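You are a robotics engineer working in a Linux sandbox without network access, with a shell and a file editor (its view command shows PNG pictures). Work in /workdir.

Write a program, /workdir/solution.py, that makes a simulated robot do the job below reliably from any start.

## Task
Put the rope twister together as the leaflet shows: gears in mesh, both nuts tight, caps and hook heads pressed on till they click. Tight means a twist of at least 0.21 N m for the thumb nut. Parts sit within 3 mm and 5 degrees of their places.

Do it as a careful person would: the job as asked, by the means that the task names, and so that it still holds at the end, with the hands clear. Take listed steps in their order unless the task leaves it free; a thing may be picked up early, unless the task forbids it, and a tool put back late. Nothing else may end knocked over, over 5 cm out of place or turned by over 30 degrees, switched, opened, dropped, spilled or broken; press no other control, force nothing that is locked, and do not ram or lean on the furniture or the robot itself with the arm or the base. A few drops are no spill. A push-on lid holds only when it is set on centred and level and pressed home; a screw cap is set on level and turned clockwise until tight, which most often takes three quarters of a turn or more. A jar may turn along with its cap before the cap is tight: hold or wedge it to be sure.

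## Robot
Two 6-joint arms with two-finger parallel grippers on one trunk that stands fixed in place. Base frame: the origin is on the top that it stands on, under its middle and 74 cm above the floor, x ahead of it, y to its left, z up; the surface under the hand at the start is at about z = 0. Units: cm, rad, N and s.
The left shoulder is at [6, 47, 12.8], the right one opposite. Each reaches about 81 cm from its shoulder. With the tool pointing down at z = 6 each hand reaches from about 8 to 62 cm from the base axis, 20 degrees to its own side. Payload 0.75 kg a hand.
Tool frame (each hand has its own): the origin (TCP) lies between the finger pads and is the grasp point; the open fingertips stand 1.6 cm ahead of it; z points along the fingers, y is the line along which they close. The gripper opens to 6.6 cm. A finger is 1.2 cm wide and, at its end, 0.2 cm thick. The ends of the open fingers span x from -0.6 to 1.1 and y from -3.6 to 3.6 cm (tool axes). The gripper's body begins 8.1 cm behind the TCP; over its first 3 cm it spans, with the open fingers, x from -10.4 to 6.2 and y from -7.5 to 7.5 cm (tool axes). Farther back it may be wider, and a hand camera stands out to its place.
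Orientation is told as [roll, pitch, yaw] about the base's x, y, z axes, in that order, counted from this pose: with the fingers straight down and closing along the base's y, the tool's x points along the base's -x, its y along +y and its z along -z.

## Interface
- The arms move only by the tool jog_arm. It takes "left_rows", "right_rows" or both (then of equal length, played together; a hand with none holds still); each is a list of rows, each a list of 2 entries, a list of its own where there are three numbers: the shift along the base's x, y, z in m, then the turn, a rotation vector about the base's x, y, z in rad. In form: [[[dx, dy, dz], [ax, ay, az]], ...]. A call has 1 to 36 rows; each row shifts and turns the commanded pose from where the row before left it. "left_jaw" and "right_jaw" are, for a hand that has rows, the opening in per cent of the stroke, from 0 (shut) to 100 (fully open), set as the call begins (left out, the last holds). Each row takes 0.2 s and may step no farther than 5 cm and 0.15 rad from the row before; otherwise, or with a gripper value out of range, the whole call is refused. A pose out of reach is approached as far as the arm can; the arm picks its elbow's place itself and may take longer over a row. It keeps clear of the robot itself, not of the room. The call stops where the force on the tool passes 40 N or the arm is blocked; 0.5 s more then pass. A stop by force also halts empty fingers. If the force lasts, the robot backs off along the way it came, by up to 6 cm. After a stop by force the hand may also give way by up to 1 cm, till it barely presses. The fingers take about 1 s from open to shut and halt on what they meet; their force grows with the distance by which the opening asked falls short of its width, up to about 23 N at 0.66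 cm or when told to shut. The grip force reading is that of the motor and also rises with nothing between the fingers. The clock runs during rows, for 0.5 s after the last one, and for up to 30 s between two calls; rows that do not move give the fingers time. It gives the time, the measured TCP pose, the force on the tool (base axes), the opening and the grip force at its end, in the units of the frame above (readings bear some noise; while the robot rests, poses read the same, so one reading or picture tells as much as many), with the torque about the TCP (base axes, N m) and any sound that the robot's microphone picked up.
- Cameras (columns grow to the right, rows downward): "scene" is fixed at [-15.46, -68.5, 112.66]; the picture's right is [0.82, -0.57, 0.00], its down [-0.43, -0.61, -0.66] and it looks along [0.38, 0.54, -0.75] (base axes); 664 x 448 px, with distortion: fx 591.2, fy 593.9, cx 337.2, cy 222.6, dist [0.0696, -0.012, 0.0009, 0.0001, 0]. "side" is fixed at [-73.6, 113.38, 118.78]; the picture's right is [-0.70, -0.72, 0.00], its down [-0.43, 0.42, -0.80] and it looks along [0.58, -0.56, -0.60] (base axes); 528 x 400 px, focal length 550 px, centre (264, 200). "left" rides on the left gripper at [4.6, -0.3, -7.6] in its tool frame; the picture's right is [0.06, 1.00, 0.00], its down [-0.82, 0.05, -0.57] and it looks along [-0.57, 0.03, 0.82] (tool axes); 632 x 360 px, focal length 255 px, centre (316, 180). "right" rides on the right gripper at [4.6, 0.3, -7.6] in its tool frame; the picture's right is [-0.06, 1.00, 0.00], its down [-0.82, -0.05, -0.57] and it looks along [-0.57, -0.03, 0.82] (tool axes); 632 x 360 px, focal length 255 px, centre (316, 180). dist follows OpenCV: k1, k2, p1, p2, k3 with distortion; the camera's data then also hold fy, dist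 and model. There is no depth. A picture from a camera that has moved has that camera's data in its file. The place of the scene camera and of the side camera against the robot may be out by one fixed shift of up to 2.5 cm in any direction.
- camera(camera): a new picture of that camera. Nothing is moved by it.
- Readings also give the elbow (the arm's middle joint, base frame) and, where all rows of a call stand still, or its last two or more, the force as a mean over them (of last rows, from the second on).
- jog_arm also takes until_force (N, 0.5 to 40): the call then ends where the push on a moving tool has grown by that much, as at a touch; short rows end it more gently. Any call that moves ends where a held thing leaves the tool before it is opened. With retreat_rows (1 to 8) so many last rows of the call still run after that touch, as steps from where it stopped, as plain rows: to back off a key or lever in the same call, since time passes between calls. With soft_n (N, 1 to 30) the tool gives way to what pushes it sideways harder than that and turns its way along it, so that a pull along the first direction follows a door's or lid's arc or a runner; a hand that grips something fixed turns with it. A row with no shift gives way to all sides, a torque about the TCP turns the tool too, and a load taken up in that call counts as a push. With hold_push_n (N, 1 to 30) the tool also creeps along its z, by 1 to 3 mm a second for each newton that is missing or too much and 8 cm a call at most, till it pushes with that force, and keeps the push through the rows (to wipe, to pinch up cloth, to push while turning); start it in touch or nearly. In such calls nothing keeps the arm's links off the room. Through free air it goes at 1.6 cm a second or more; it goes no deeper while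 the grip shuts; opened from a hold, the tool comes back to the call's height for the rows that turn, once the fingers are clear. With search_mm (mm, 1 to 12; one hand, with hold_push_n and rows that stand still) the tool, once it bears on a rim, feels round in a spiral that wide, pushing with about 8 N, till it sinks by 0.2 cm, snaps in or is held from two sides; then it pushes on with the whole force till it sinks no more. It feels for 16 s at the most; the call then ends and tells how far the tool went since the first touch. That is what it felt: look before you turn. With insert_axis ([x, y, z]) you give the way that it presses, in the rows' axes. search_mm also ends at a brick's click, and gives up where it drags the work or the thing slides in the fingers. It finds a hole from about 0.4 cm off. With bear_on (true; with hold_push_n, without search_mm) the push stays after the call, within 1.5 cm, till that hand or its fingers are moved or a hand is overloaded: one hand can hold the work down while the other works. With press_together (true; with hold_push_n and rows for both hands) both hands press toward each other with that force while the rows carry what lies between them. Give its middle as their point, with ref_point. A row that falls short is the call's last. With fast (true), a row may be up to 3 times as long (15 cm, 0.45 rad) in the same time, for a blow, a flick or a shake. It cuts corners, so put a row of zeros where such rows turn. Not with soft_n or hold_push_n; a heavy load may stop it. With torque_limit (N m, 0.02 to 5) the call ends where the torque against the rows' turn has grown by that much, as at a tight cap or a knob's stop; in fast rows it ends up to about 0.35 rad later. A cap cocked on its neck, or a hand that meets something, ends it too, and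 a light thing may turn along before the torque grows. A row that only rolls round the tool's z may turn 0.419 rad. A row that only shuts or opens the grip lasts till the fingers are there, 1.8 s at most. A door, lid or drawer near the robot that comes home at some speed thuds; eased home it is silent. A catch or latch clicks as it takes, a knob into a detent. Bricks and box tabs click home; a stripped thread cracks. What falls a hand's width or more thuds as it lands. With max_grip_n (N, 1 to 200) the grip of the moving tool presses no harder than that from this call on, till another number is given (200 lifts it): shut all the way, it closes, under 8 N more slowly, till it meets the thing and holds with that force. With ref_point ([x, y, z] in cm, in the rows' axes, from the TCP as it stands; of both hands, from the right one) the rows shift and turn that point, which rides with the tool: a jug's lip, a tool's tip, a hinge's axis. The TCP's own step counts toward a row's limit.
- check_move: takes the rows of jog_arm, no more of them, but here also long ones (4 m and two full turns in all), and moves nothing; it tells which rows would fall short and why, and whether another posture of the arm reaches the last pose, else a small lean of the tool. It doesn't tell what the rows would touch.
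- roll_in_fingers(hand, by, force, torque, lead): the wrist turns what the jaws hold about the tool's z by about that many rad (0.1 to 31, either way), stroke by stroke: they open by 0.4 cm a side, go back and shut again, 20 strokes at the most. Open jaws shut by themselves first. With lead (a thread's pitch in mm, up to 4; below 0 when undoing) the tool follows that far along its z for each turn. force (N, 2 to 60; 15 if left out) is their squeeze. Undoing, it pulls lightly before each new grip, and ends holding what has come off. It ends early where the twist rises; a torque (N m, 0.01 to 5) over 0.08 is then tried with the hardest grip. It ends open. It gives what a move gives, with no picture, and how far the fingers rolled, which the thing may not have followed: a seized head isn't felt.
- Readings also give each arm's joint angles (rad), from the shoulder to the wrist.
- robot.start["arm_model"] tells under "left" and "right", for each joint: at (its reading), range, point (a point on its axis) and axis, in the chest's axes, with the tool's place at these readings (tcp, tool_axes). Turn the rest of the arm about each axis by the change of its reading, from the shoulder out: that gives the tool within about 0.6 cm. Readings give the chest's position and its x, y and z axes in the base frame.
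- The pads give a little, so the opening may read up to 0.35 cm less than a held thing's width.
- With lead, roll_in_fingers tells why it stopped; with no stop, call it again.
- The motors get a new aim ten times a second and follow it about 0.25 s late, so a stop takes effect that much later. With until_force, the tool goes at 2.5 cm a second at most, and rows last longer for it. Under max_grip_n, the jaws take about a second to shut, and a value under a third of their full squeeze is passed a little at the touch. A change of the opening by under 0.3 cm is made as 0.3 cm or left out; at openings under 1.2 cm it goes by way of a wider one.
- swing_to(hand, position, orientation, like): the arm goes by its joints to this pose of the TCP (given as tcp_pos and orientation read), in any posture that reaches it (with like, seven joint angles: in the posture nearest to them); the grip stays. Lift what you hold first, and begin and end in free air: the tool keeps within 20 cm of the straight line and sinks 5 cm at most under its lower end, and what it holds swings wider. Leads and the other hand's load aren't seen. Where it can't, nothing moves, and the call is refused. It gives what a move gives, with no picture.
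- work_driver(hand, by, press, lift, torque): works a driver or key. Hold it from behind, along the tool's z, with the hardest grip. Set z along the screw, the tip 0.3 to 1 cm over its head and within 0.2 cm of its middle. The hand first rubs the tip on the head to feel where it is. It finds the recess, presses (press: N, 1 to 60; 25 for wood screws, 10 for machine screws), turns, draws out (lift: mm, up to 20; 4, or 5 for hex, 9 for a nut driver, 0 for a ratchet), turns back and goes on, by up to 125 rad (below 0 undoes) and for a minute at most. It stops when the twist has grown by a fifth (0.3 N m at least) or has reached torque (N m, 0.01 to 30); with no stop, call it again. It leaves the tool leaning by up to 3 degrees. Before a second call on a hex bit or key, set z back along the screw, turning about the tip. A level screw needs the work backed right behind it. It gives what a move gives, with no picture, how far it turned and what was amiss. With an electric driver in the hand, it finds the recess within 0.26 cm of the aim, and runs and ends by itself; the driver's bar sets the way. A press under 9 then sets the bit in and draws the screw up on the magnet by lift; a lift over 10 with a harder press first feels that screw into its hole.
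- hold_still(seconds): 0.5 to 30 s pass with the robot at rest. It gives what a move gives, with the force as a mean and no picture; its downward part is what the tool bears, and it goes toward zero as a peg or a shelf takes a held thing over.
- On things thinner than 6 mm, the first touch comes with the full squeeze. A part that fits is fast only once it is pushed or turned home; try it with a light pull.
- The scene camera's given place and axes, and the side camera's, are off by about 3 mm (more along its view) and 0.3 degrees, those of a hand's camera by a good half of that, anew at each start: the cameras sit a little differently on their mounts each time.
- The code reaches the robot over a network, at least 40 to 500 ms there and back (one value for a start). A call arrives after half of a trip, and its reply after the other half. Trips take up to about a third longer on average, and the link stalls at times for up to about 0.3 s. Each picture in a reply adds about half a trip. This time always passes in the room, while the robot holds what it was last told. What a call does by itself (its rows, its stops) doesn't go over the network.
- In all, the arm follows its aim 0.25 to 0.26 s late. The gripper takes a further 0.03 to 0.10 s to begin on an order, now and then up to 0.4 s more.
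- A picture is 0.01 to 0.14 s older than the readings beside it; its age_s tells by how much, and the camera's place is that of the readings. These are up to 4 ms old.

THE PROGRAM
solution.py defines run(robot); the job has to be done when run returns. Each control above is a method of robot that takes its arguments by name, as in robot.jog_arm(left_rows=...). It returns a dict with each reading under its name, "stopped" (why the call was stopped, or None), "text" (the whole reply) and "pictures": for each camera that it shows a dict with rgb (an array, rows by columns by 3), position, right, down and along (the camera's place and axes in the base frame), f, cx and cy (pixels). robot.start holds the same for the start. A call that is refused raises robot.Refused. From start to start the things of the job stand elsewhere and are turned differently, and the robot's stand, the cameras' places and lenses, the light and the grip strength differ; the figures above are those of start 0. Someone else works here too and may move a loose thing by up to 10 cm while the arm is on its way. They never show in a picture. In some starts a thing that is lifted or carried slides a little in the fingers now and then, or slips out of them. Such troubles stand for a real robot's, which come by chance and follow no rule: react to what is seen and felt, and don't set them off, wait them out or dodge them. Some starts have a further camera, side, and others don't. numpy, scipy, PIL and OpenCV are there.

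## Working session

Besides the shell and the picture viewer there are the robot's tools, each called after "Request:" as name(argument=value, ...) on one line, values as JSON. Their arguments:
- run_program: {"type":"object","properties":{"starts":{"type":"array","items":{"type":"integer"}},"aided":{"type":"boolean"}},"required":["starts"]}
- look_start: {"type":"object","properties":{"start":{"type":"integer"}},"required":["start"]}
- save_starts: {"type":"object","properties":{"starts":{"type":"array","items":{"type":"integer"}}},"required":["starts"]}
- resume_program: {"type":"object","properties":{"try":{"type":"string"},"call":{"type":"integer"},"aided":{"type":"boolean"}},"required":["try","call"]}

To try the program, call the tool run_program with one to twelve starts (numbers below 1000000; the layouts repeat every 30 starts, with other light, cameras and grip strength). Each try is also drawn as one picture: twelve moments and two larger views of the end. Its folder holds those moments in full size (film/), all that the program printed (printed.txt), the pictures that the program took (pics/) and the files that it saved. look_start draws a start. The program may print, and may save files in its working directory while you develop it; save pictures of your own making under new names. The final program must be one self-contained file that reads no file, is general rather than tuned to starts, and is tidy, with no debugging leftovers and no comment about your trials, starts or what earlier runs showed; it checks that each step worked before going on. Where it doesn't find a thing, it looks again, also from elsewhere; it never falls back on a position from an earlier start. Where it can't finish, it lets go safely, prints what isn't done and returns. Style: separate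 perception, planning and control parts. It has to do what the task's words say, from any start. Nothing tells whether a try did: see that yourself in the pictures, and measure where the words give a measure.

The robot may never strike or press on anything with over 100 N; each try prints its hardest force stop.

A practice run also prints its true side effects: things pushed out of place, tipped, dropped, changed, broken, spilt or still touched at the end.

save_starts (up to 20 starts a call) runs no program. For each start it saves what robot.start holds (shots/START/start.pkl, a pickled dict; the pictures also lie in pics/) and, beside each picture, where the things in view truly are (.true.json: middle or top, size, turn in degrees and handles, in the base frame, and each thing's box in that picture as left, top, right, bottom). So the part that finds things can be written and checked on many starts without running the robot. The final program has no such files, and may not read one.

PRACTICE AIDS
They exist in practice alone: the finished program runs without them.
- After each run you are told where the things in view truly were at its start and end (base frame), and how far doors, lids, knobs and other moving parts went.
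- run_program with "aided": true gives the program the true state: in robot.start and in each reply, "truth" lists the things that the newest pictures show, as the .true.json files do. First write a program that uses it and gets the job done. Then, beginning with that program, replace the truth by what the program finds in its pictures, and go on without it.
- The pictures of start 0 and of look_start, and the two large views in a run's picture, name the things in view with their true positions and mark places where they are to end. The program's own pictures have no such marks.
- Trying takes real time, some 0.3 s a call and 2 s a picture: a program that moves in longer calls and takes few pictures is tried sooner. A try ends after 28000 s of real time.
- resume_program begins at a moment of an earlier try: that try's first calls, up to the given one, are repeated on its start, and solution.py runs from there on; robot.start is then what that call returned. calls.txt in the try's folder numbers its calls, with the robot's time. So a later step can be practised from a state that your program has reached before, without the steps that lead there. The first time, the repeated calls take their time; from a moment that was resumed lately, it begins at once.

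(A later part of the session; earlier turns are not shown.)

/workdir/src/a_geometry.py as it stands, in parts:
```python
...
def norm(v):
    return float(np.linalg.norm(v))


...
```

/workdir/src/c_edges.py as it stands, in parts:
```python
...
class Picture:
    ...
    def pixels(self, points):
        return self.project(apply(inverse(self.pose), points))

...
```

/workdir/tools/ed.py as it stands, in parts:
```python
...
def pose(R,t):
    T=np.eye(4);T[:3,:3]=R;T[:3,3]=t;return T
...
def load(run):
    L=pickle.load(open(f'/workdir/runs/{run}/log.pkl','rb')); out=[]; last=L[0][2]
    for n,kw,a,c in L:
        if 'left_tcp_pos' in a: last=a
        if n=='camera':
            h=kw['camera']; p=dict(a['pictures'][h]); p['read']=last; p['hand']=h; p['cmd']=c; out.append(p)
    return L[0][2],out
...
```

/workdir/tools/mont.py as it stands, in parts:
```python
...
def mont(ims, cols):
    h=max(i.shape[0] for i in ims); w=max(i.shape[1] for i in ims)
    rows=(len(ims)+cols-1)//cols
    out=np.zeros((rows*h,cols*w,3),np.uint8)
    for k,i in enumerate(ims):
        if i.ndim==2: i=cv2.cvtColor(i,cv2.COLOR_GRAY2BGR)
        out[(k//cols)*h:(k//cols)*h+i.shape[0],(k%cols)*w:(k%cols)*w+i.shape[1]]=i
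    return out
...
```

```bash
cd /workdir && cat src/c_edges.py src/d_arm_model.py
```

```text
# ======================================================================================
# Perception: pictures and edge fitting
# ======================================================================================

NOMINAL_MOUNT = {"left": nudge([4.66, -0.275, -7.593, -0.4901, -0.4619, 1.4597]),
                 "right": nudge([4.645, 0.28, -7.62, -0.4687, -0.4981, 1.5744])}
FINGER_EDGES = np.array([[[0.60, -0.007, 1.625], [-0.05, -0.007, 1.625]],
                         [[-0.24, 0.012, 1.445], [-2.18, 0.555, -3.887]],
                         [[0.824, 0.243, 1.543], [1.424, 1.543, -1.436]]])
FINGER_HULLS = (np.array([[1.0, 0, 1.63], [-0.17, 0, 1.63], [-2.9, 0.76, -5.9], [-2.9, 9, -5.9], [1.85, 2.45, -3.5]]),
                np.array([[2.93, 0.6, -4.69], [2.93, 9, -4.69], [-2.9, 9, -5.9], [-2.9, 0.76, -5.9]]))
PIXEL_NOISE = 0.45


def on_fingers(points, opening):
    """Points of one shut finger, placed on both fingers at an opening."""
    return [(points + [0, opening / 2, 0]) * [1, side, 1] for side in (-1, 1)]


class Picture:
    """A hand camera's picture with its lens and the readings that go with it."""

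    def __init__(self, data, opening):
        self.rgb, self.opening = data["rgb"], opening
        self.smooth = cv2.GaussianBlur(self.rgb.astype(np.float32), (0, 0), 0.6)
        self.given_lens = self.lens = np.array([data["f"], data["cx"] - 0.5, data["cy"] - 0.5, 0.0])
        axes = Rotation.from_matrix(np.array([data["right"], data["down"], data["along"]]).T).as_matrix()
        self.given_pose = self.pose = pose(axes, data["position"])
        self.open = np.ones(self.rgb.shape[:2], bool)

    def project(self, points, lens=None):
        """The pixels of points given in the camera's frame."""
        focal, cx, cy, bend = self.lens if lens is None else lens
        flat = points[:, :2] / np.maximum(points[:, 2:], 0.3)
        spread = np.minimum(np.sum(flat * flat, axis=1, keepdims=True), 3)
        return focal * flat * (1 + bend * spread) + (cx, cy)

    def pixels(self, points):
        return self.project(apply(inverse(self.pose), points))

    def on_level(self, pixels, height):
        """Where the rays through the pixels meet a level plane."""
        flat = (np.asarray(pixels, float) - self.lens[1:3]) / self.lens[0]
        flat = flat / (1 + self.lens[3] * np.sum(flat * flat, axis=1, keepdims=True))
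        rays = np.c_[flat, np.ones(len(flat))] @ self.pose[:3, :3].T
        return self.pose[:3, 3] + rays * (height - self.pose[2, 3]) / np.minimum(rays[:, 2:], -1e-3)

    def cover_fingers(self, mount):
        mask = np.zeros(self.open.shape, np.uint8)
        for hull in FINGER_HULLS:
            for points in on_fingers(hull, self.opening):
                cv2.fillPoly(mask, [np.rint(self.project(apply(inverse(mount), points))).astype(np.int32)], 1)
        self.open = cv2.dilate(mask, cv2.getStructuringElement(cv2.MORPH_ELLIPSE, (7, 7))) == 0

    def shows(self, pixels, border=3):
        rows, columns = self.open.shape
        inside = np.all((pixels >= border) & (pixels <= (columns - 1 - border, rows - 1 - border)), axis=1)
        index = np.rint(np.clip(pixels, 0, (columns - 1, rows - 1))).astype(int)
        return inside & self.open[index[:, 1], index[:, 0]]

    def sample(self, pixels, image=None):
        grid = pixels.astype(np.float32)
        return cv2.remap(self.smooth if image is None else image, grid[..., 0], grid[..., 1],
                         cv2.INTER_CUBIC, borderMode=cv2.BORDER_REPLICATE)

    @cached_property
    def edge_maps(self):
        """For each of eight directions, how much each pixel looks like an edge across it."""
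        dx, dy = (cv2.Sobel(self.smooth, cv2.CV_32F, *order, scale=1 / 8) for order in ((1, 0), (0, 1)))
        xx, xy, yy = (np.einsum("ijk,ijk->ij", a, b) for a, b in ((dx, dx), (dx, dy), (dy, dy)))
        slopes = [np.sqrt(np.maximum(c * c * xx + 2 * c * s * xy + s * s * yy, 0))
                  for c, s in polar(1.0, np.arange(8) * np.pi / 8).tolist()]
        maps = [np.maximum(slopes[k] - slopes[k - 4] - 1.5, 0) for k in range(8)]
        return np.stack([m / (m + 8) * self.open for m in maps])

    def find_edges(self, pixels, normals, reach):
        """The offset and the strength of the most likely colour edge along each normal."""
        steps = np.arange(-reach - 1, reach + 1.01, 0.5)
        line = pixels[:, None] + steps[:, None] * normals[:, None]
        along = np.c_[-normals[:, 1], normals[:, 0]][:, None]
        profile = sum(self.sample(line + k * along) for k in (-0.8, 0, 0.8)) / 3
        slope = np.linalg.norm(profile[:, 2:] - profile[:, :-2], axis=2)
        before, here, after = slope[:, :-2], slope[:, 1:-1], slope[:, 2:]
        merit = np.where((here >= before) & (here > after), here * np.exp(-0.75 * (steps[2:-2] / reach) ** 2), 0)
        best = np.arange(len(pixels)), merit.argmax(axis=1)
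        bend = np.minimum(before[best] - 2 * here[best] + after[best], -1e-6)
        offset = steps[2:-2][best[1]] + 0.5 * np.clip(0.5 * (before[best] - after[best]) / bend, -0.5, 0.5)
        return offset, np.where(merit[best] > 0, here[best], 0)


@dataclass
class Matches:
    """Model edge points and the picture's edges that were found near them."""
    points: np.ndarray
    pixels: np.ndarray
    normals: np.ndarray
    weights: np.ndarray
    feature: np.ndarray
    expected: np.ndarray

    def misfit(self, picture, to_camera, lens=None):
        return np.sum((picture.project(apply(to_camera, self.points), lens) - self.pixels) * self.normals, axis=1)


def visible_edges(picture, shape, to_camera, blockers=()):
    """Points, pixels, normals, feature numbers and scale (pixels per cm) of a shape's edges in view.

    Blockers are pairs of a shape and its pose in the camera's frame."""
    points, tangents, feature = shape.edges(inverse(to_camera)[:3, 3])
    seen_from = apply(to_camera, points)
    pixels = picture.project(seen_from)
    keep = picture.shows(pixels) & (seen_from[:, 2] > 2)
    for other, placed in blockers:
        local = inverse(placed)
        keep[keep] = ~other.hides(apply(local, seen_from[keep]), local[:3, 3], 0.09)
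    points, pixels = points[keep], pixels[keep]
    run = (picture.project(apply(to_camera, points + 0.01 * tangents[keep])) - pixels) / 0.01
    return points, pixels, unit(np.c_[run[:, 1], -run[:, 0]]), feature[keep], np.linalg.norm(run, axis=1)


def match(picture, shape, to_camera, reach, blockers=()):
    points, pixels, normals, feature, scale = visible_edges(picture, shape, to_camera, blockers)
    expected = np.minimum(scale / 14, 1)
    if not len(points):
        return Matches(points, pixels, normals, expected, feature, expected)
    offset, strength = picture.find_edges(pixels, normals, reach)
    weights = expected * np.clip((strength - 3) / 9, 0, 1)
    return Matches(points, pixels + offset[:, None] * normals, normals, weights, feature, expected)


def sweep(picture, shape, poses, reach, slack=1, blockers=()):
    """Slides each trial pose (in the camera's frame) over the picture by up to reach pixels.

    Returns the scores and the slid poses, best first. Slack is the misfit in pixels that goes unpunished."""
    kernel = np.ones((2 * slack + 1,) * 2, np.uint8)
    maps = np.pad([cv2.blur(cv2.dilate(m, kernel), (3, 3)) if slack else m for m in picture.edge_maps],
                  ((0, 0), (reach, reach), (reach, reach)))
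    steps = np.arange(-(reach // max(slack, 1)), reach // max(slack, 1) + 1) * max(slack, 1)
    shifts = np.stack(np.meshgrid(steps, steps), axis=-1).reshape(-1, 2)
    trials = []
    for to_camera in poses:
        points, pixels, normals, _, scale = visible_edges(picture, shape, to_camera, blockers)
        if len(points) < 8:
            continue
        weights = np.minimum(scale / 14, 1)
        direction = np.rint(np.arctan2(normals[:, 1], normals[:, 0]) / (np.pi / 8)).astype(int) % 8
        cell = np.rint(pixels).astype(int) + reach
        index = np.ravel_multi_index((direction, cell[:, 1], cell[:, 0]), maps.shape)
        scores = maps.ravel()[index + (shifts @ (1, maps.shape[2]))[:, None]] @ weights / (weights.sum() + 5)
        middle = apply(to_camera, points).mean(axis=0)
        aim = middle / middle[2] + np.r_[shifts[scores.argmax()] / picture.lens[0], 0]
        trials.append((float(scores.max()), pose(turn(np.cross(unit(middle), unit(aim))), np.zeros(3)) @ to_camera))
    return sorted(trials, key=lambda trial: -trial[0])


@dataclass
class Fit:
    """The outcome of an edge fit; support is the share of the expected edges that were found."""
    x: np.ndarray
    information: np.ndarray
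    support: float
    amount: float
    matches: list


def fit_edges(views, start, spread, reaches, centre=None):
    """Finds the parameters that lay shapes over their pictures.

    A view is (picture, shape, placing, blockers); placing maps the parameters to the shape's
    pose in the camera's frame. The parameters are drawn to the centre (zero) within their spread."""
    x = np.array(start, float)
    centre = np.zeros(len(x)) if centre is None else centre
    prior = np.diag(np.asarray(spread, float) ** -2)
    for reach in reaches:
        found = [match(picture, shape, placing(x), reach, blockers) for picture, shape, placing, blockers in views]
        weights = np.concatenate([m.weights for m in found])

        def misfit(values):
            return np.concatenate([m.misfit(view[0], view[2](values)) for m, view in zip(found, views)])
        errors, slopes = jacobian(misfit, x)
        step, scale = np.zeros(len(x)), max(reach / 4, PIXEL_NOISE)
        for widening in (3, 1.5, 1, 1, 1):
            trust = weights / (1 + ((errors + slopes @ step) / (scale * widening)) ** 2) / scale ** 2
            information = slopes.T @ (slopes * trust[:, None])
            step = -np.linalg.solve(information + prior, slopes.T @ (trust * errors) + prior @ (x - centre))
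        x = x + step
    amount = float(np.sum(weights * (np.abs(errors + slopes @ step) < 1)))
    return Fit(x, information, amount / max(sum(m.expected.sum() for m in found), 1e-6), amount, found)


class Fingers:
    """The straight edges of both fingers at an opening, as a shape for the edge fit."""

    def __init__(self, opening):
        share = [np.linspace(0, 1, count)[:, None] for count in (8, 36, 24)]
        points = np.vstack([a + s * (b - a) for (a, b), s in zip(FINGER_EDGES, share)])
        tangents = np.vstack([np.tile(unit(b - a), (len(s), 1)) for (a, b), s in zip(FINGER_EDGES, share)])
        self.points = np.vstack(on_fingers(points, opening))
        self.tangents = np.vstack(on_fingers(tangents, 0))

    def edges(self, eye):
        return self.points, self.tangents, np.zeros(len(self.points), int)


# ======================================================================================
# Perception: where the hands truly are
# ======================================================================================

class Chain:
    """An arm's nominal kinematics, in the terms of its motor readings."""

    def __init__(self, start, hand):
        model = start["arm_model"][hand]
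        self.used = [i for i, axis in enumerate(model["axis"]) if any(axis)]
        chest = pose(np.array(start["chest axes"]).T, start["chest position"])
        self.zero = np.array(model["at"])[self.used]
        self.limits = np.array(model["range"])[self.used]
        self.points = apply(chest, np.array(model["point"])[self.used])
        self.axes = unit(np.array(model["axis"])[self.used] @ chest[:3, :3].T)
        self.end = chest @ pose(Rotation.from_matrix(np.array(model["tool_axes"]).T).as_matrix(), model["tcp"])
        self.shoulder = self.points[1]

    def links(self, joints):
        """The tool's pose, and a point on each joint's axis with its direction."""
        rotation, shift = np.eye(3), np.zeros(3)
        points, axes = np.empty((6, 3)), np.empty((6, 3))
        for i, angle in enumerate(joints - self.zero):
            points[i], axes[i] = rotation @ self.points[i] + shift, rotation @ self.axes[i]
            rotation = rotation @ turn(self.axes[i] * angle)
            shift = points[i] - rotation @ self.points[i]
        return pose(rotation, shift) @ self.end, points, axes

    def tool(self, joints):
        return self.links(joints)[0]

    def motion(self, joints):
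        """The tool's shift and turn per unit turn of each joint."""
        tool, points, axes = self.links(joints)
        return np.vstack([np.cross(axes, tool[:3, 3] - points).T, axes.T])

    def solve(self, goal, joints, forward=None):
        """The joints near the given ones that put the tool at the goal, or None."""
        joints = np.array(joints, float)
        for _ in range(40):
            error = difference(goal, (forward or self.tool)(joints))
            if np.abs(error * (1, 1, 1, 20, 20, 20)).max() < 1e-3:
                return joints
            step = np.linalg.lstsq(self.motion(joints), error, rcond=1e-4)[0]
            joints += step * min(1, 0.4 / np.abs(step).max())
        return None

    def read(self, reply, hand):
        """The joints that agree best with the read joints and the read tool pose."""
        joints = np.array(reply[hand + "_joint angles"])[self.used]
        told = pose(Rotation.from_euler("xyz", reply[hand + "_orientation"]).as_matrix() @ FINGERS_DOWN,
                    reply[hand + "_tcp_pos"])
        trust = np.repeat([100, 2000], 3)
        rows = np.vstack([self.motion(joints) * trust[:, None], 1600 * np.eye(6)])
        errors = np.r_[difference(told, self.tool(joints)) * trust, np.zeros(6)]
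        return joints + np.linalg.lstsq(rows, errors, rcond=None)[0]

    def loads(self, joints):
        """The weight's torque on each joint, roughly, and that of a weight on the camera's side."""
        tool, points, axes = self.links(joints)
        centres = np.vstack([points[0], (points[1:5] + points[2:6]) / 2, tool[:3, 3] - 13 * tool[:3, 2]])
        masses = np.array([0, 0.8, 0.9, 0.5, 0.3, 0.6])
        borne = np.cumsum(masses[::-1])[::-1]
        levers = np.cumsum((masses[:, None] * centres)[::-1], axis=0)[::-1] - borne[:, None] * points
        return (0.1 * (axes[:, 1] * levers[:, 0] - axes[:, 0] * levers[:, 1]),
                axes[:, 1] * tool[0, 0] - axes[:, 0] * tool[1, 0])


class Calibration:
    """Maps an arm's motor readings to the true pose of its tool and its camera."""

    OFFSETS, SAG, SIDE_SAG, GAIN, STAND, MOUNT = (slice(6 * i, 6 * i + 6) for i in range(6))
    LENS = slice(36, 40)
    SPREAD = np.r_[0.002, 0.015, 0.02, 0.06, 0.02, 0.03, np.full(6, 0.003), np.full(6, 0.002), np.full(6, 0.005),
                   3, 3, 0.15, 0.004, 0.004, 0.1, 0.03, 0.03, 0.05, 0.002, 0.002, 0.002, 1.5, 0.7, 0.7, 0.003]
    SCATTER = np.r_[0.015, 0.015, 0.015, 0.001, 0.001, 0.001]

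    def __init__(self, chain, hand):
        self.chain, self.hand = chain, hand
        self.expected = np.zeros(len(self.SPREAD))
        self.x = self.expected.copy()
        self.sightings = []

    def mount(self, x=None):
        return NOMINAL_MOUNT[self.hand] @ nudge((self.x if x is None else x)[self.MOUNT])

    def tool(self, joints, x=None, loads=None):
        x = self.x if x is None else x
        weight, side = self.chain.loads(joints) if loads is None else loads
        bent = (joints + x[self.OFFSETS] + x[self.SAG] * weight + x[self.SIDE_SAG] * side
                + x[self.GAIN] * (joints - self.chain.zero))
        foot = upright(*self.chain.shoulder[:2])
        return foot @ nudge(x[self.STAND]) @ inverse(foot) @ self.chain.tool(bent)

    def locate(self, picture):
        """Gives a picture the pose, lens and finger mask that this calibration predicts."""
        picture.pose = self.tool(picture.joints) @ self.mount()
        picture.lens = picture.given_lens + self.x[self.LENS]
        picture.cover_fingers(self.mount())

    def learn_mount(self, pictures):
        """Finds the camera's seat on the hand from the fingers' edges."""
        views = [(p, Fingers(p.opening), lambda x: inverse(NOMINAL_MOUNT[self.hand] @ nudge(x)), ()) for p in pictures]
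        for picture in pictures:
            picture.open = np.ones_like(picture.open)
        fit = fit_edges(views, np.zeros(6), (0.17, 0.17, 0.25, 0.003, 0.003, 0.003), (16, 12, 8, 4, 2, 1.5))
        self.expected[self.MOUNT] = self.x[self.MOUNT] = fit.x
        return fit.support > 0.6

    def add_sighting(self, picture, matches, base, to_camera):
        """Keeps what a picture of the base says about the camera's pose and lens."""
        errors, slopes = jacobian(
            lambda v: matches.misfit(picture, nudge(v) @ to_camera, picture.lens + v[6:]), np.zeros(10))
        root = np.sqrt(matches.weights / (1 + (errors / PIXEL_NOISE) ** 2)) / (3 * PIXEL_NOISE)
        square = np.linalg.qr(np.c_[slopes, errors] * root[:, None], mode="r")[:10]
        blur = square[:, :6] * self.SCATTER
        square = np.linalg.solve(np.linalg.cholesky(np.eye(10) + blur @ blur.T), square)
        self.sightings.append((picture.joints, self.chain.loads(picture.joints), base @ inverse(to_camera),
                               picture.lens - picture.given_lens, square))

    def update(self, rounds=3):
        """Fits all parameters to the sightings so far."""
        def misfit(x):
            mount, rows = self.mount(x), []
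            for joints, loads, seen, lens, square in self.sightings:
                change = inverse(self.tool(joints, x, loads) @ mount) @ seen
                rows.append(square @ np.r_[change[:3, 3], cv2.Rodrigues(change[:3, :3])[0].ravel(),
                                           x[self.LENS] - lens, 1])
            return np.concatenate(rows)
        for _ in range(rounds):
            errors, slopes = jacobian(misfit, self.x, 1e-4)
            trust = np.repeat(1 / (1 + np.sum(errors.reshape(-1, 10) ** 2, axis=1) / 60), 10)
            prior = self.SPREAD ** -2
            self.x = self.x - np.linalg.solve(slopes.T @ (slopes * trust[:, None]) + np.diag(prior),
                                              slopes.T @ (trust * errors) + prior * (self.x - self.expected))
        return np.sum(misfit(self.x).reshape(-1, 10) ** 2, axis=1)
```

```bash
cd /workdir && cat tools/core.py tools/calib.py tools/dev.py tools/ident.py tools/mont.py solution.py; cat shots/0/pics/000_scene.true.json | head -c 3000
```

```text
import glob,pickle,sys
import numpy as np
np.set_printoptions(precision=3,suppress=True,linewidth=200)
for _f in sorted(glob.glob('/workdir/src/[a-z]_*.py')): exec(compile(open(_f).read(),_f,'exec'),globals())
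from mont import mont
from ed import load,draw
from core import *
from ident import plate_init
def pictures(run,h):
    st,P=load(run); ch=Chain(st,h); out=[]
    for p in P:
        if p['hand']!=h: continue
        q=Picture(p,p['read'][h+'_opening']); q.joints=ch.read(p['read'],h); out.append(q)
    return ch,out
def calibrate(ch,h,pics,fing,W=None,verbose=False):
    c=Calibration(ch,h); c.learn_mount(fing)
    for i,q in enumerate(pics):
        c.locate(q)
        if W is None: 
            W=plate_init(q); T0=sweep(q,BASE,[inverse(q.pose)@upright(*W[:2,3],z,-np.pi/2+a) for z in (0,1.6,3) for a in np.radians(np.arange(-16,17,4))],50,3)[0][1]; W=0
        else: T0=sweep(q,BASE,[inverse(q.pose)@W@upright(0,0,z,a) for z in ((-1,0,1) if i<3 else (0,)) for a in ((-.06,-.03,0,.03,.06) if i<3 else (0,))],40 if i<3 else 8,2 if i<3 else 1)[0][1]
        f=fit_edges([(q,BASE,lambda x:nudge(x)@T0,())],np.zeros(6),[1,1,1,.05,.05,.05] if i<3 else [.2,.2,.2,.01,.01,.01],(8,6,4,3,2,1.5) if i<3 else (3,2,1.5,1.5)); T=nudge(f.x)@T0
        if np.isscalar(W): W=q.pose@T; W=upright(*W[:2,3],BASE_TOP,yaw_of(W))
        e=difference(W@inverse(T),q.pose)
        if f.support>0.6: c.add_sighting(q,f.matches[0],W,T); chi=c.update(2)
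        if verbose: print(i,'%.2f'%f.support,e[:3]*10,np.degrees(e[3:]),chi[-1].round(1))
    return c,W
if __name__=='__main__':
    import time
    ch,pics=pictures('005_start0','left'); t=time.time()
    c,W=calibrate(ch,'left',[pics[i] for i in (1,5,2,6,8,3,4,7,9,10,11,12,13,14,15,16,17,27,28,29,32,33)],pics[19:24],verbose=False); print(time.time()-t,c.update(),c.x)
    for q in pics: c.locate(q); q.__dict__.pop('edge_maps',0)
    ch,pr=pictures('005_start0','right')
    cr,_=calibrate(ch,'right',[pr[i] for i in (0,1,2,3,6)],pr[:2],W,verbose=True)
    for q in pr: cr.locate(q); q.__dict__.pop('edge_maps',0)
    pickle.dump((pics+pr,W),open('/workdir/tmp/p5.pkl','wb'))
import numpy as np, os, sys, time, pickle
from scipy.spatial.transform import Rotation as Rot
R0=np.diag([-1.,1,-1])
class Dev:
    def __init__(s,robot):
        s.r=robot; s.last=robot.start; s.log=[('start',{},robot.start,None)]
        s.cmd={h:[np.array(s.last[h+'_tcp_pos']),Rot.from_euler('xyz',s.last[h+'_orientation'])] for h in ('left','right')}
    def call(s,name,**kw):
        t=time.time()
        a=getattr(s.r,name)(**kw)
        a['real']=time.time()-t
        if 'left_tcp_pos' in a: s.last=a
        s.log.append((name,kw,a,{h:(c[0].copy(),c[1].as_euler('xyz')) for h,c in s.cmd.items()}))
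        return a
    def rel(s,h,d,rv=(0,0,0),n=None,jaw=None,still=0,step=3,**kw):
        d=np.array(d,float); rv=np.array(rv,float)
        if n is None: n=int(max(np.ceil(np.linalg.norm(d)/step),np.ceil(np.linalg.norm(rv)/0.12),1))
        rows=[[list(d/n/100),list(rv/n)]]*n+[[[0,0,0],[0,0,0]]]*still
        kw[h+'_rows']=rows
        if jaw is not None: kw[h+'_jaw']=jaw
        s.cmd[h]=[s.cmd[h][0]+d,Rot.from_rotvec(rv)*s.cmd[h][1]]
        return s.call('jog_arm',**kw)
    def go(s,h,p,o,**kw):
        r=o if isinstance(o,Rot) else Rot.from_euler('xyz',o)
        return s.rel(h,np.array(p,float)-s.cmd[h][0],(r*s.cmd[h][1].inv()).as_rotvec(),**kw)
    def cam(s,c):
        return s.call('camera',camera=c)
    def show(s,h,tag=''):
        a=s.last
        print(tag,'t',a['t'],'cmd',np.round(s.cmd[h][0],2),'err',np.round(np.array(a[h+'_tcp_pos'])-s.cmd[h][0],2),'rot',np.round((Rot.from_euler('xyz',a[h+'_orientation'])*s.cmd[h][1].inv()).as_rotvec(),3),'F',a[h+'_force'],'op',a[h+'_opening'],a['stopped'] or '')
    def save(s):
        pickle.dump(s.log,open('log.pkl','wb'))
from core import *
from kin import Kin,rot,J
def plate_init(pic):
    c=cv2.GaussianBlur(pic.rgb.astype(np.float32),(0,0),1.5); g=np.median(c[pic.open],0)
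    m=((c[...,2]/c[...,0]<0.78*g[2]/g[0])&(c[...,0]>150)&pic.open).astype(np.uint8)
    m=cv2.morphologyEx(cv2.morphologyEx(m,cv2.MORPH_CLOSE,np.ones((9,9))),cv2.MORPH_OPEN,np.ones((31,31)))
    n,lab,stt,_=cv2.connectedComponentsWithStats(m); k=1+stt[1:,4].argmax()
    X=pic.on_level(np.argwhere(lab==k)[::5,::-1],1.6)[:,:2].astype(np.float32); (cx,cy),(a,b),ang=cv2.minAreaRect(X)
    ang=np.radians(ang)+(np.pi/2 if b>a else 0); ang=wrap(ang+np.pi/2,np.pi)-np.pi/2
    return upright(cx,cy,1.6,ang)@upright(-2,0)
def collect(run,h):
    st,P=load(run); P=[p for p in P if p['hand']==h]; K=Kin(st,h)
    pics=[Picture(p,p['read'][h+'_opening']) for p in P]
    fv=[(q,Fingers(q.opening),lambda x:inverse(NOMINAL_MOUNT[h]@nudge(x)),()) for q in pics[-5:] if q.opening>1]
    ff=fit_edges(fv,np.zeros(6),[.17,.17,.25,.003,.003,.003],(14,8,4,2,1.5)); mount=NOMINAL_MOUNT[h]@nudge(ff.x)
    for q,p in zip(pics,P):
        q.cover_fingers(mount); q.read=p['read']; q.cmd=p['cmd'][h]
        T=q.given_pose@inverse(NOMINAL_MOUNT[h]); q.q=K.ik(T[:3,3],T[:3,:3],np.array(p['read'][h+'_joint angles'])[J])
        q.qc=K.ik(q.cmd[0],rot(q.cmd[1]),q.q)
        q.qp=K.ik(np.array(p['read'][h+'_tcp_pos']),T[:3,:3],q.q)
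        q.pose=T@mount
    return K,pics,ff
if __name__=='__main__':
  out={}
  for run in ('005_start0','006_start1','006_start4','006_start9'):
    K,pics,ff=collect(run,'left'); W=plate_init(pics[1]); E=np.eye(4); res=[]
    if run.startswith('005'): pics=pics[:27]
    for i,q in enumerate([pics[1]]+pics):
        if i==0: T0=sweep(q,BASE,[inverse(q.pose)@upright(*W[:2,3],z,-np.pi/2+a) for z in (0,1.6,3) for a in np.radians(np.arange(-16,17,4))],50,3)[0][1]
        else:
            tr=sweep(q,BASE,[inverse(E@q.pose)@W@upright(0,0,z,a) for z in (-1,0,1) for a in (-.04,0,.04)],20,2)
            if not tr: continue
            T0=tr[0][1]
        f=fit_edges([(q,BASE,lambda x:nudge(x)@T0,())],np.zeros(6),[.6,.6,.6,.04,.04,.04] if i else [3,3,3,.1,.1,.1],(6,4,3,2,1.5,1.5) if i else (10,8,6,4,3,2,1.5))
        T=nudge(f.x)@T0
        if i==0: E=W@inverse(T)@inverse(q.pose); continue
        res.append((i-1,q,T,f))
    print(run,ff.x,ff.support,np.array([f.support for _,_,_,f in res]).round(2))
    for _,q,T,f in res: q.smooth=None; q.__dict__.pop('edge_maps',0)
    out[run]=(K,W,ff,[r for r in res if r[3].support>0.7 and r[3].amount>60])
  pickle.dump(out,open('/workdir/tmp/ident.pkl','wb'))
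import sys, cv2, numpy as np
def mont(ims, cols):
    h=max(i.shape[0] for i in ims); w=max(i.shape[1] for i in ims)
    rows=(len(ims)+cols-1)//cols
    out=np.zeros((rows*h,cols*w,3),np.uint8)
    for k,i in enumerate(ims):
        if i.ndim==2: i=cv2.cvtColor(i,cv2.COLOR_GRAY2BGR)
        out[(k//cols)*h:(k//cols)*h+i.shape[0],(k%cols)*w:(k%cols)*w+i.shape[1]]=i
    return out
if __name__=='__main__':
    out=sys.argv[1]; cols=int(sys.argv[2]); s=float(sys.argv[3])
    ims=[]
    for f in sys.argv[4:]:
        i=cv2.imread(f)
        if s!=1: i=cv2.resize(i,None,fx=s,fy=s,interpolation=cv2.INTER_CUBIC if s>1 else cv2.INTER_AREA)
        cv2.putText(i,f[-28:],(3,12),0,0.4,(0,255,255),1)
        ims.append(i)
    cv2.imwrite(out,mont(ims,cols))
import sys; sys.path.insert(0,'/workdir/tools')
from dev import *
from kin import *
def run(robot):
    d=Dev(robot); h='left'; k=Kin(robot.start,h); out=open('out.txt','w')
    def q():
        a=d.last; qr=np.array(a[h+'_joint angles'])[J]; p,R,Jc,_,_=k.fk(qr,True)
        e=np.r_[np.array(a[h+'_tcp_pos'])-p,logm(rot(a[h+'_orientation'])@R.T)]
        A=np.vstack([Jc[:3]/0.01,Jc[3:]/0.0005,np.eye(6)/0.0006]); return qr+np.linalg.lstsq(A,np.r_[e[:3]/0.01,e[3:]/0.0005,np.zeros(6)],rcond=None)[0]
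    d.go('right',[30,-35,25],[0,0,0])
    d.go(h,[33,12,12],[0,0,-0.8]); d.rel(h,[0,2,0],[0,0,0.1])
    for i in range(4):
        d.rel(h,[0,0.39,0],[0,0,0.012],n=30); print(d.last['left_tcp_pos'],d.last['left_orientation'],file=out)
    for j in range(6):
        st=[2,4,3,3,3,2][j]*1e-3
        for sg,n in ((30,1),(-1,12),(1,12)):
            s=[];q0=q()
            for i in range(n):
                q1=q(); dq=np.zeros(6); dq[j]=sg*st; p,R=k.fk(q1); p2,R2=k.fk(q1+dq)
                d.rel(h,p2-p,logm(R2@R.T),n=1); s.append((q()-q1)[j]*1000)
            print('J',j+1,'step',sg*st*1000,np.round(s,1),'all',np.round((q()-q0)*1000,1),file=out)
    out.close(); d.save()
{"time_s": 0.0, "things": [{"name": "centre gear", "centre": [43.3, 28.7, 1.7], "size": [7.9, 7.8, 3.4], "yaw": -22.0, "tilt": 0, "foot_top_z": [0.0, 3.4], "box": [292, 167, 321, 190]}, {"name": "crank gear", "centre": [15.3, -5.4, 3.2], "size": [7.8, 7.1, 6.4], "yaw": 108.0, "tilt": 0, "foot_top_z": [0.0, 6.4], "box": [268, 294, 302, 335]}, {"name": "horseshoe plate", "centre": [41.5, 44.6, 0.5], "size": [11.5, 13.4, 1.0], "yaw": 70.0, "tilt": 0, "foot_top_z": [0.0, 1.0], "box": [247, 132, 295, 165]}, {"name": "small gear", "centre": [14.5, 14.4, 2.0], "size": [3.9, 3.9, 4.0], "yaw": -165.0, "tilt": 0, "foot_top_z": [0.0, 4.0], "box": [230, 252, 247, 270]}, {"name": "small gear", "centre": [50.2, -22.9, 2.0], "size": [3.9, 3.9, 4.0], "yaw": 91.0, "tilt": 0, "foot_top_z": [0.0, 4.0], "box": [448, 288, 466, 307]}, {"name": "small gear", "centre": [47.1, -14.8, 2.0], "size": [3.9, 3.9, 4.0], "yaw": -169.0, "tilt": 0, "foot_top_z": [0.0, 4.0], "box": [414, 269, 431, 289]}, {"name": "plate spacer", "centre": [14.9, 22.3, 0.7], "size": [1.8, 1.8, 1.3], "yaw": 126.0, "tilt": 0, "foot_top_z": [0.0, 1.3], "box": [220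, 235, 228, 244]}, {"name": "plate spacer", "centre": [22.6, 12.3, 0.7], "size": [1.8, 1.8, 1.3], "yaw": -148.0, "tilt": 0, "foot_top_z": [0.0, 1.3], "box": [268, 248, 276, 256]}, {"name": "hook head", "centre": [27.5, 36.1, 2.1], "size": [2.0, 2.0, 4.1], "yaw": 37.0, "tilt": 0, "foot_top_z": [0.0, 4.1], "box": [238, 175, 246, 190]}, {"name": "hook head", "centre": [28.6, -4.0, 2.1], "size": [2.0, 2.0, 4.1], "yaw": 110.0, "tilt": 0, "foot_top_z": [0.0, 4.1], "box": [326, 276, 332, 291]}, {"name": "hook head", "centre": [25.3, 30.3, 2.1], "size": [2.0, 2.0, 4.1], "yaw": -17.0, "tilt": 0, "foot_top_z": [0.0, 4.1], "box": [241, 193, 250, 207]}, {"name": "thumb nut", "centre": [21.5, 6.9, 0.9], "size": [2.9, 2.9, 1.8], "yaw": -101.0, "tilt": 0, "foot_top_z": [0.0, 1.8], "box": [274, 261, 286, 274]}, {"name": "axle cap", "centre": [16.9, -16.6, 0.8], "size": [1.8, 1.8, 1.6], "yaw": 61.0, "tilt": 0, "foot_top_z": [0.0, 1.6], "box": [315, 347, 324, 357]}, {"name": "thumb nut", "centre": [39.8, -10.7, 0.9], "size": [2.9, 2.9, 1.8], "yaw": 122.0, "tilt": 0, "foot_top_z": [0.0, 1.8]}, {"name": "axle cap", "centre": [42.1, -18.8, 0.8], "size": [1.8, 1.8, 1.6], "yaw": -101.0, "tilt": 0, "foot_top_z": [0.0, 1.6], "box": [413, 297, 421, 307]}, {"name": "rope twister leaflet", "centre": [61.5, 10.7, 13.3], "size": [42.0, 19.3, 26.5], "yaw": -90.0, "tilt": 0, "foot_top_z": [0.0, 26.5], "box": [328, 61, 494, 260]}]}
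```

View /workdir/start0/pics/000_scene.png

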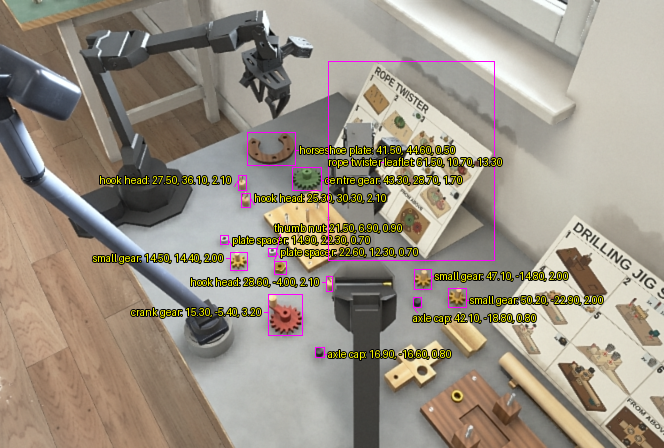

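View /workdir/tmp/m.png

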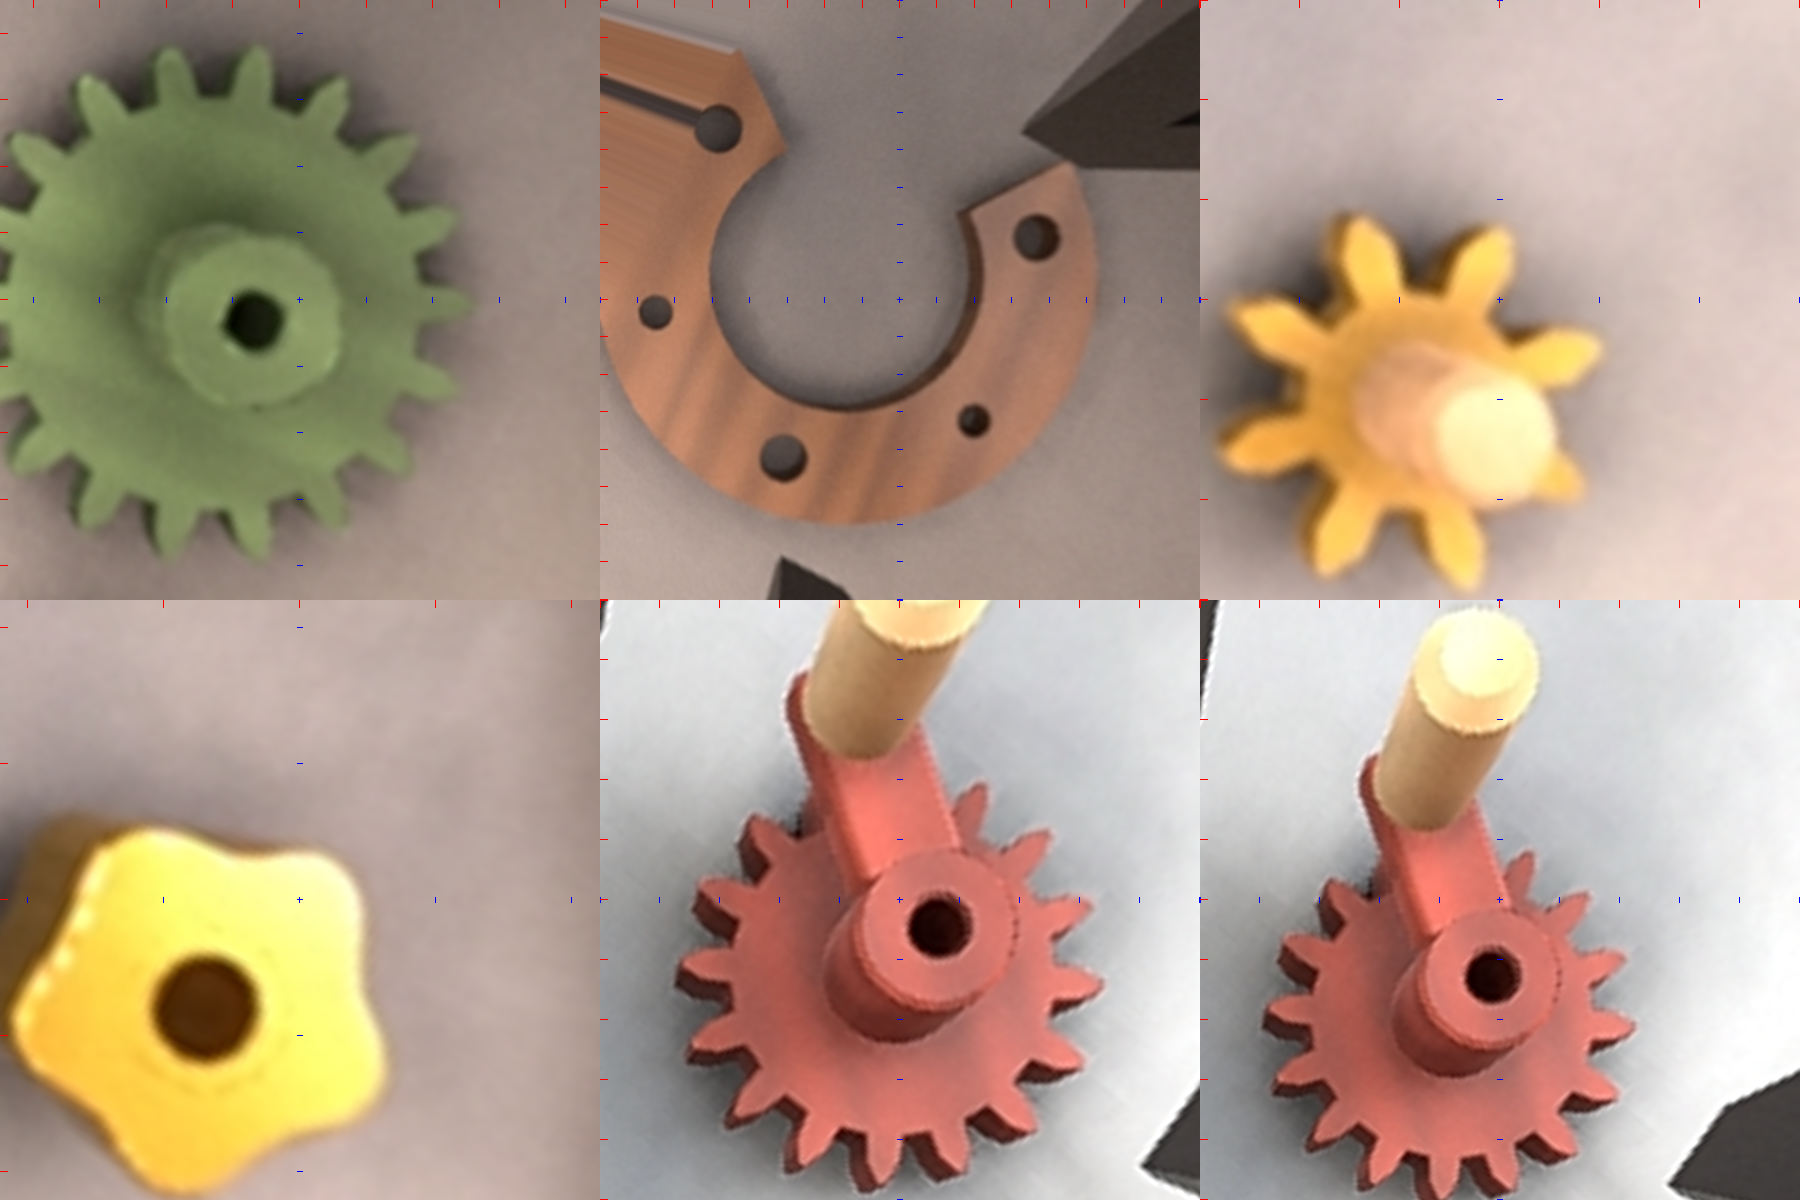

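```bash
cd /workdir && cat tools/ed.py | head -30; cat > tmp/v.py <<'E'
import sys; sys.path.insert(0,'/workdir/tools')
from core import *
P,W=pickle.load(open('tmp/p5.pkl','rb'))
C={'small':((14.5,14.4),range(27,31)),'spacer':((14.9,22.3),range(31,35)),'hook':((25.3,30.3),range(35,39)),'nut':((21.5,6.9),range(47,51)),'crank':((15.3,-5.4),range(51,55)),'cap':((16.9,-16.6),range(55,59))}
ims=[]
for k,(c,idx) in C.items():
    for i in idx:
        q=P[i]; u=q.pixels([[c[0]-.6,c[1]-.6,2 if k in('crank','hook','small') else 1]])[0]; d=norm(q.pose[:3,3]-[*c,1]); r=(5.5 if k=='crank' else 3.2)*255/d
        s=110/r; M=np.array([[s,0,110-s*u[0]],[0,s,110-s*u[1]]])*2
        ims.append(cv2.warpAffine(q.rgb[...,::-1],M,(440,440),flags=cv2.INTER_CUBIC)[::1,::1])
ims=[cv2.resize(i,(300,300),interpolation=cv2.INTER_AREA) for i in ims]
cv2.imwrite('tmp/m.png',mont(ims,6+2))
E
python tmp/v.py
```

```text
import numpy as np, cv2, pickle
from kin import *
def pose(R,t):
    T=np.eye(4);T[:3,:3]=R;T[:3,3]=t;return T
def inv(T): return pose(T[:3,:3].T,-T[:3,:3].T@T[:3,3])
def tw(v): return pose(expm(np.asarray(v[3:6],float)),v[:3])
def campose(p): return pose(Rot.from_matrix(np.array([p['right'],p['down'],p['along']]).T).as_matrix(),p['position'])
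def app(T,X): return X@T[:3,:3].T+T[:3,3]
def proj(T,X,f=255.,c=(315.5,179.5)):
    Y=app(T,X); return Y[:,:2]/Y[:,2:]*f+np.array(c)
def load(run):
    L=pickle.load(open(f'/workdir/runs/{run}/log.pkl','rb')); out=[]; last=L[0][2]
    for n,kw,a,c in L:
        if 'left_tcp_pos' in a: last=a
        if n=='camera':
            h=kw['camera']; p=dict(a['pictures'][h]); p['read']=last; p['hand']=h; p['cmd']=c; out.append(p)
    return L[0][2],out
def line(a,b,step=0.25,m=0.1):
    a=np.array(a,float);b=np.array(b,float);L=np.linalg.norm(b-a);n=max(int(L/step),1)
    t=np.linspace(m/L,1-m/L,n+1)[:,None]; return a+t*(b-a),np.tile((b-a)/L,(n+1,1))
def circ(c,r,n=24):
    a=np.arange(n)*2*np.pi/n
    return np.array(c)+r*np.c_[np.cos(a),np.sin(a),0*a],np.c_[-np.sin(a),np.cos(a),0*a]
def measure(img,p,n,rng,step=0.5):
    s=np.arange(-rng-1,rng+1+1e-6,step); t=np.c_[-n[:,1],n[:,0]]
    acc=0
    for k in (-0.8,0,0.8):
        q=(p[:,None]+s[None,:,None]*n[:,None]+k*t[:,None]).astype(np.float32)
        acc=acc+cv2.remap(img,q[...,0],q[...,1],cv2.INTER_CUBIC,borderMode=cv2.BORDER_REPLICATE)/3
    g=np.linalg.norm(acc[:,2:]-acc[:,:-2],axis=2)/(2*step); s=s[1:-1]
```

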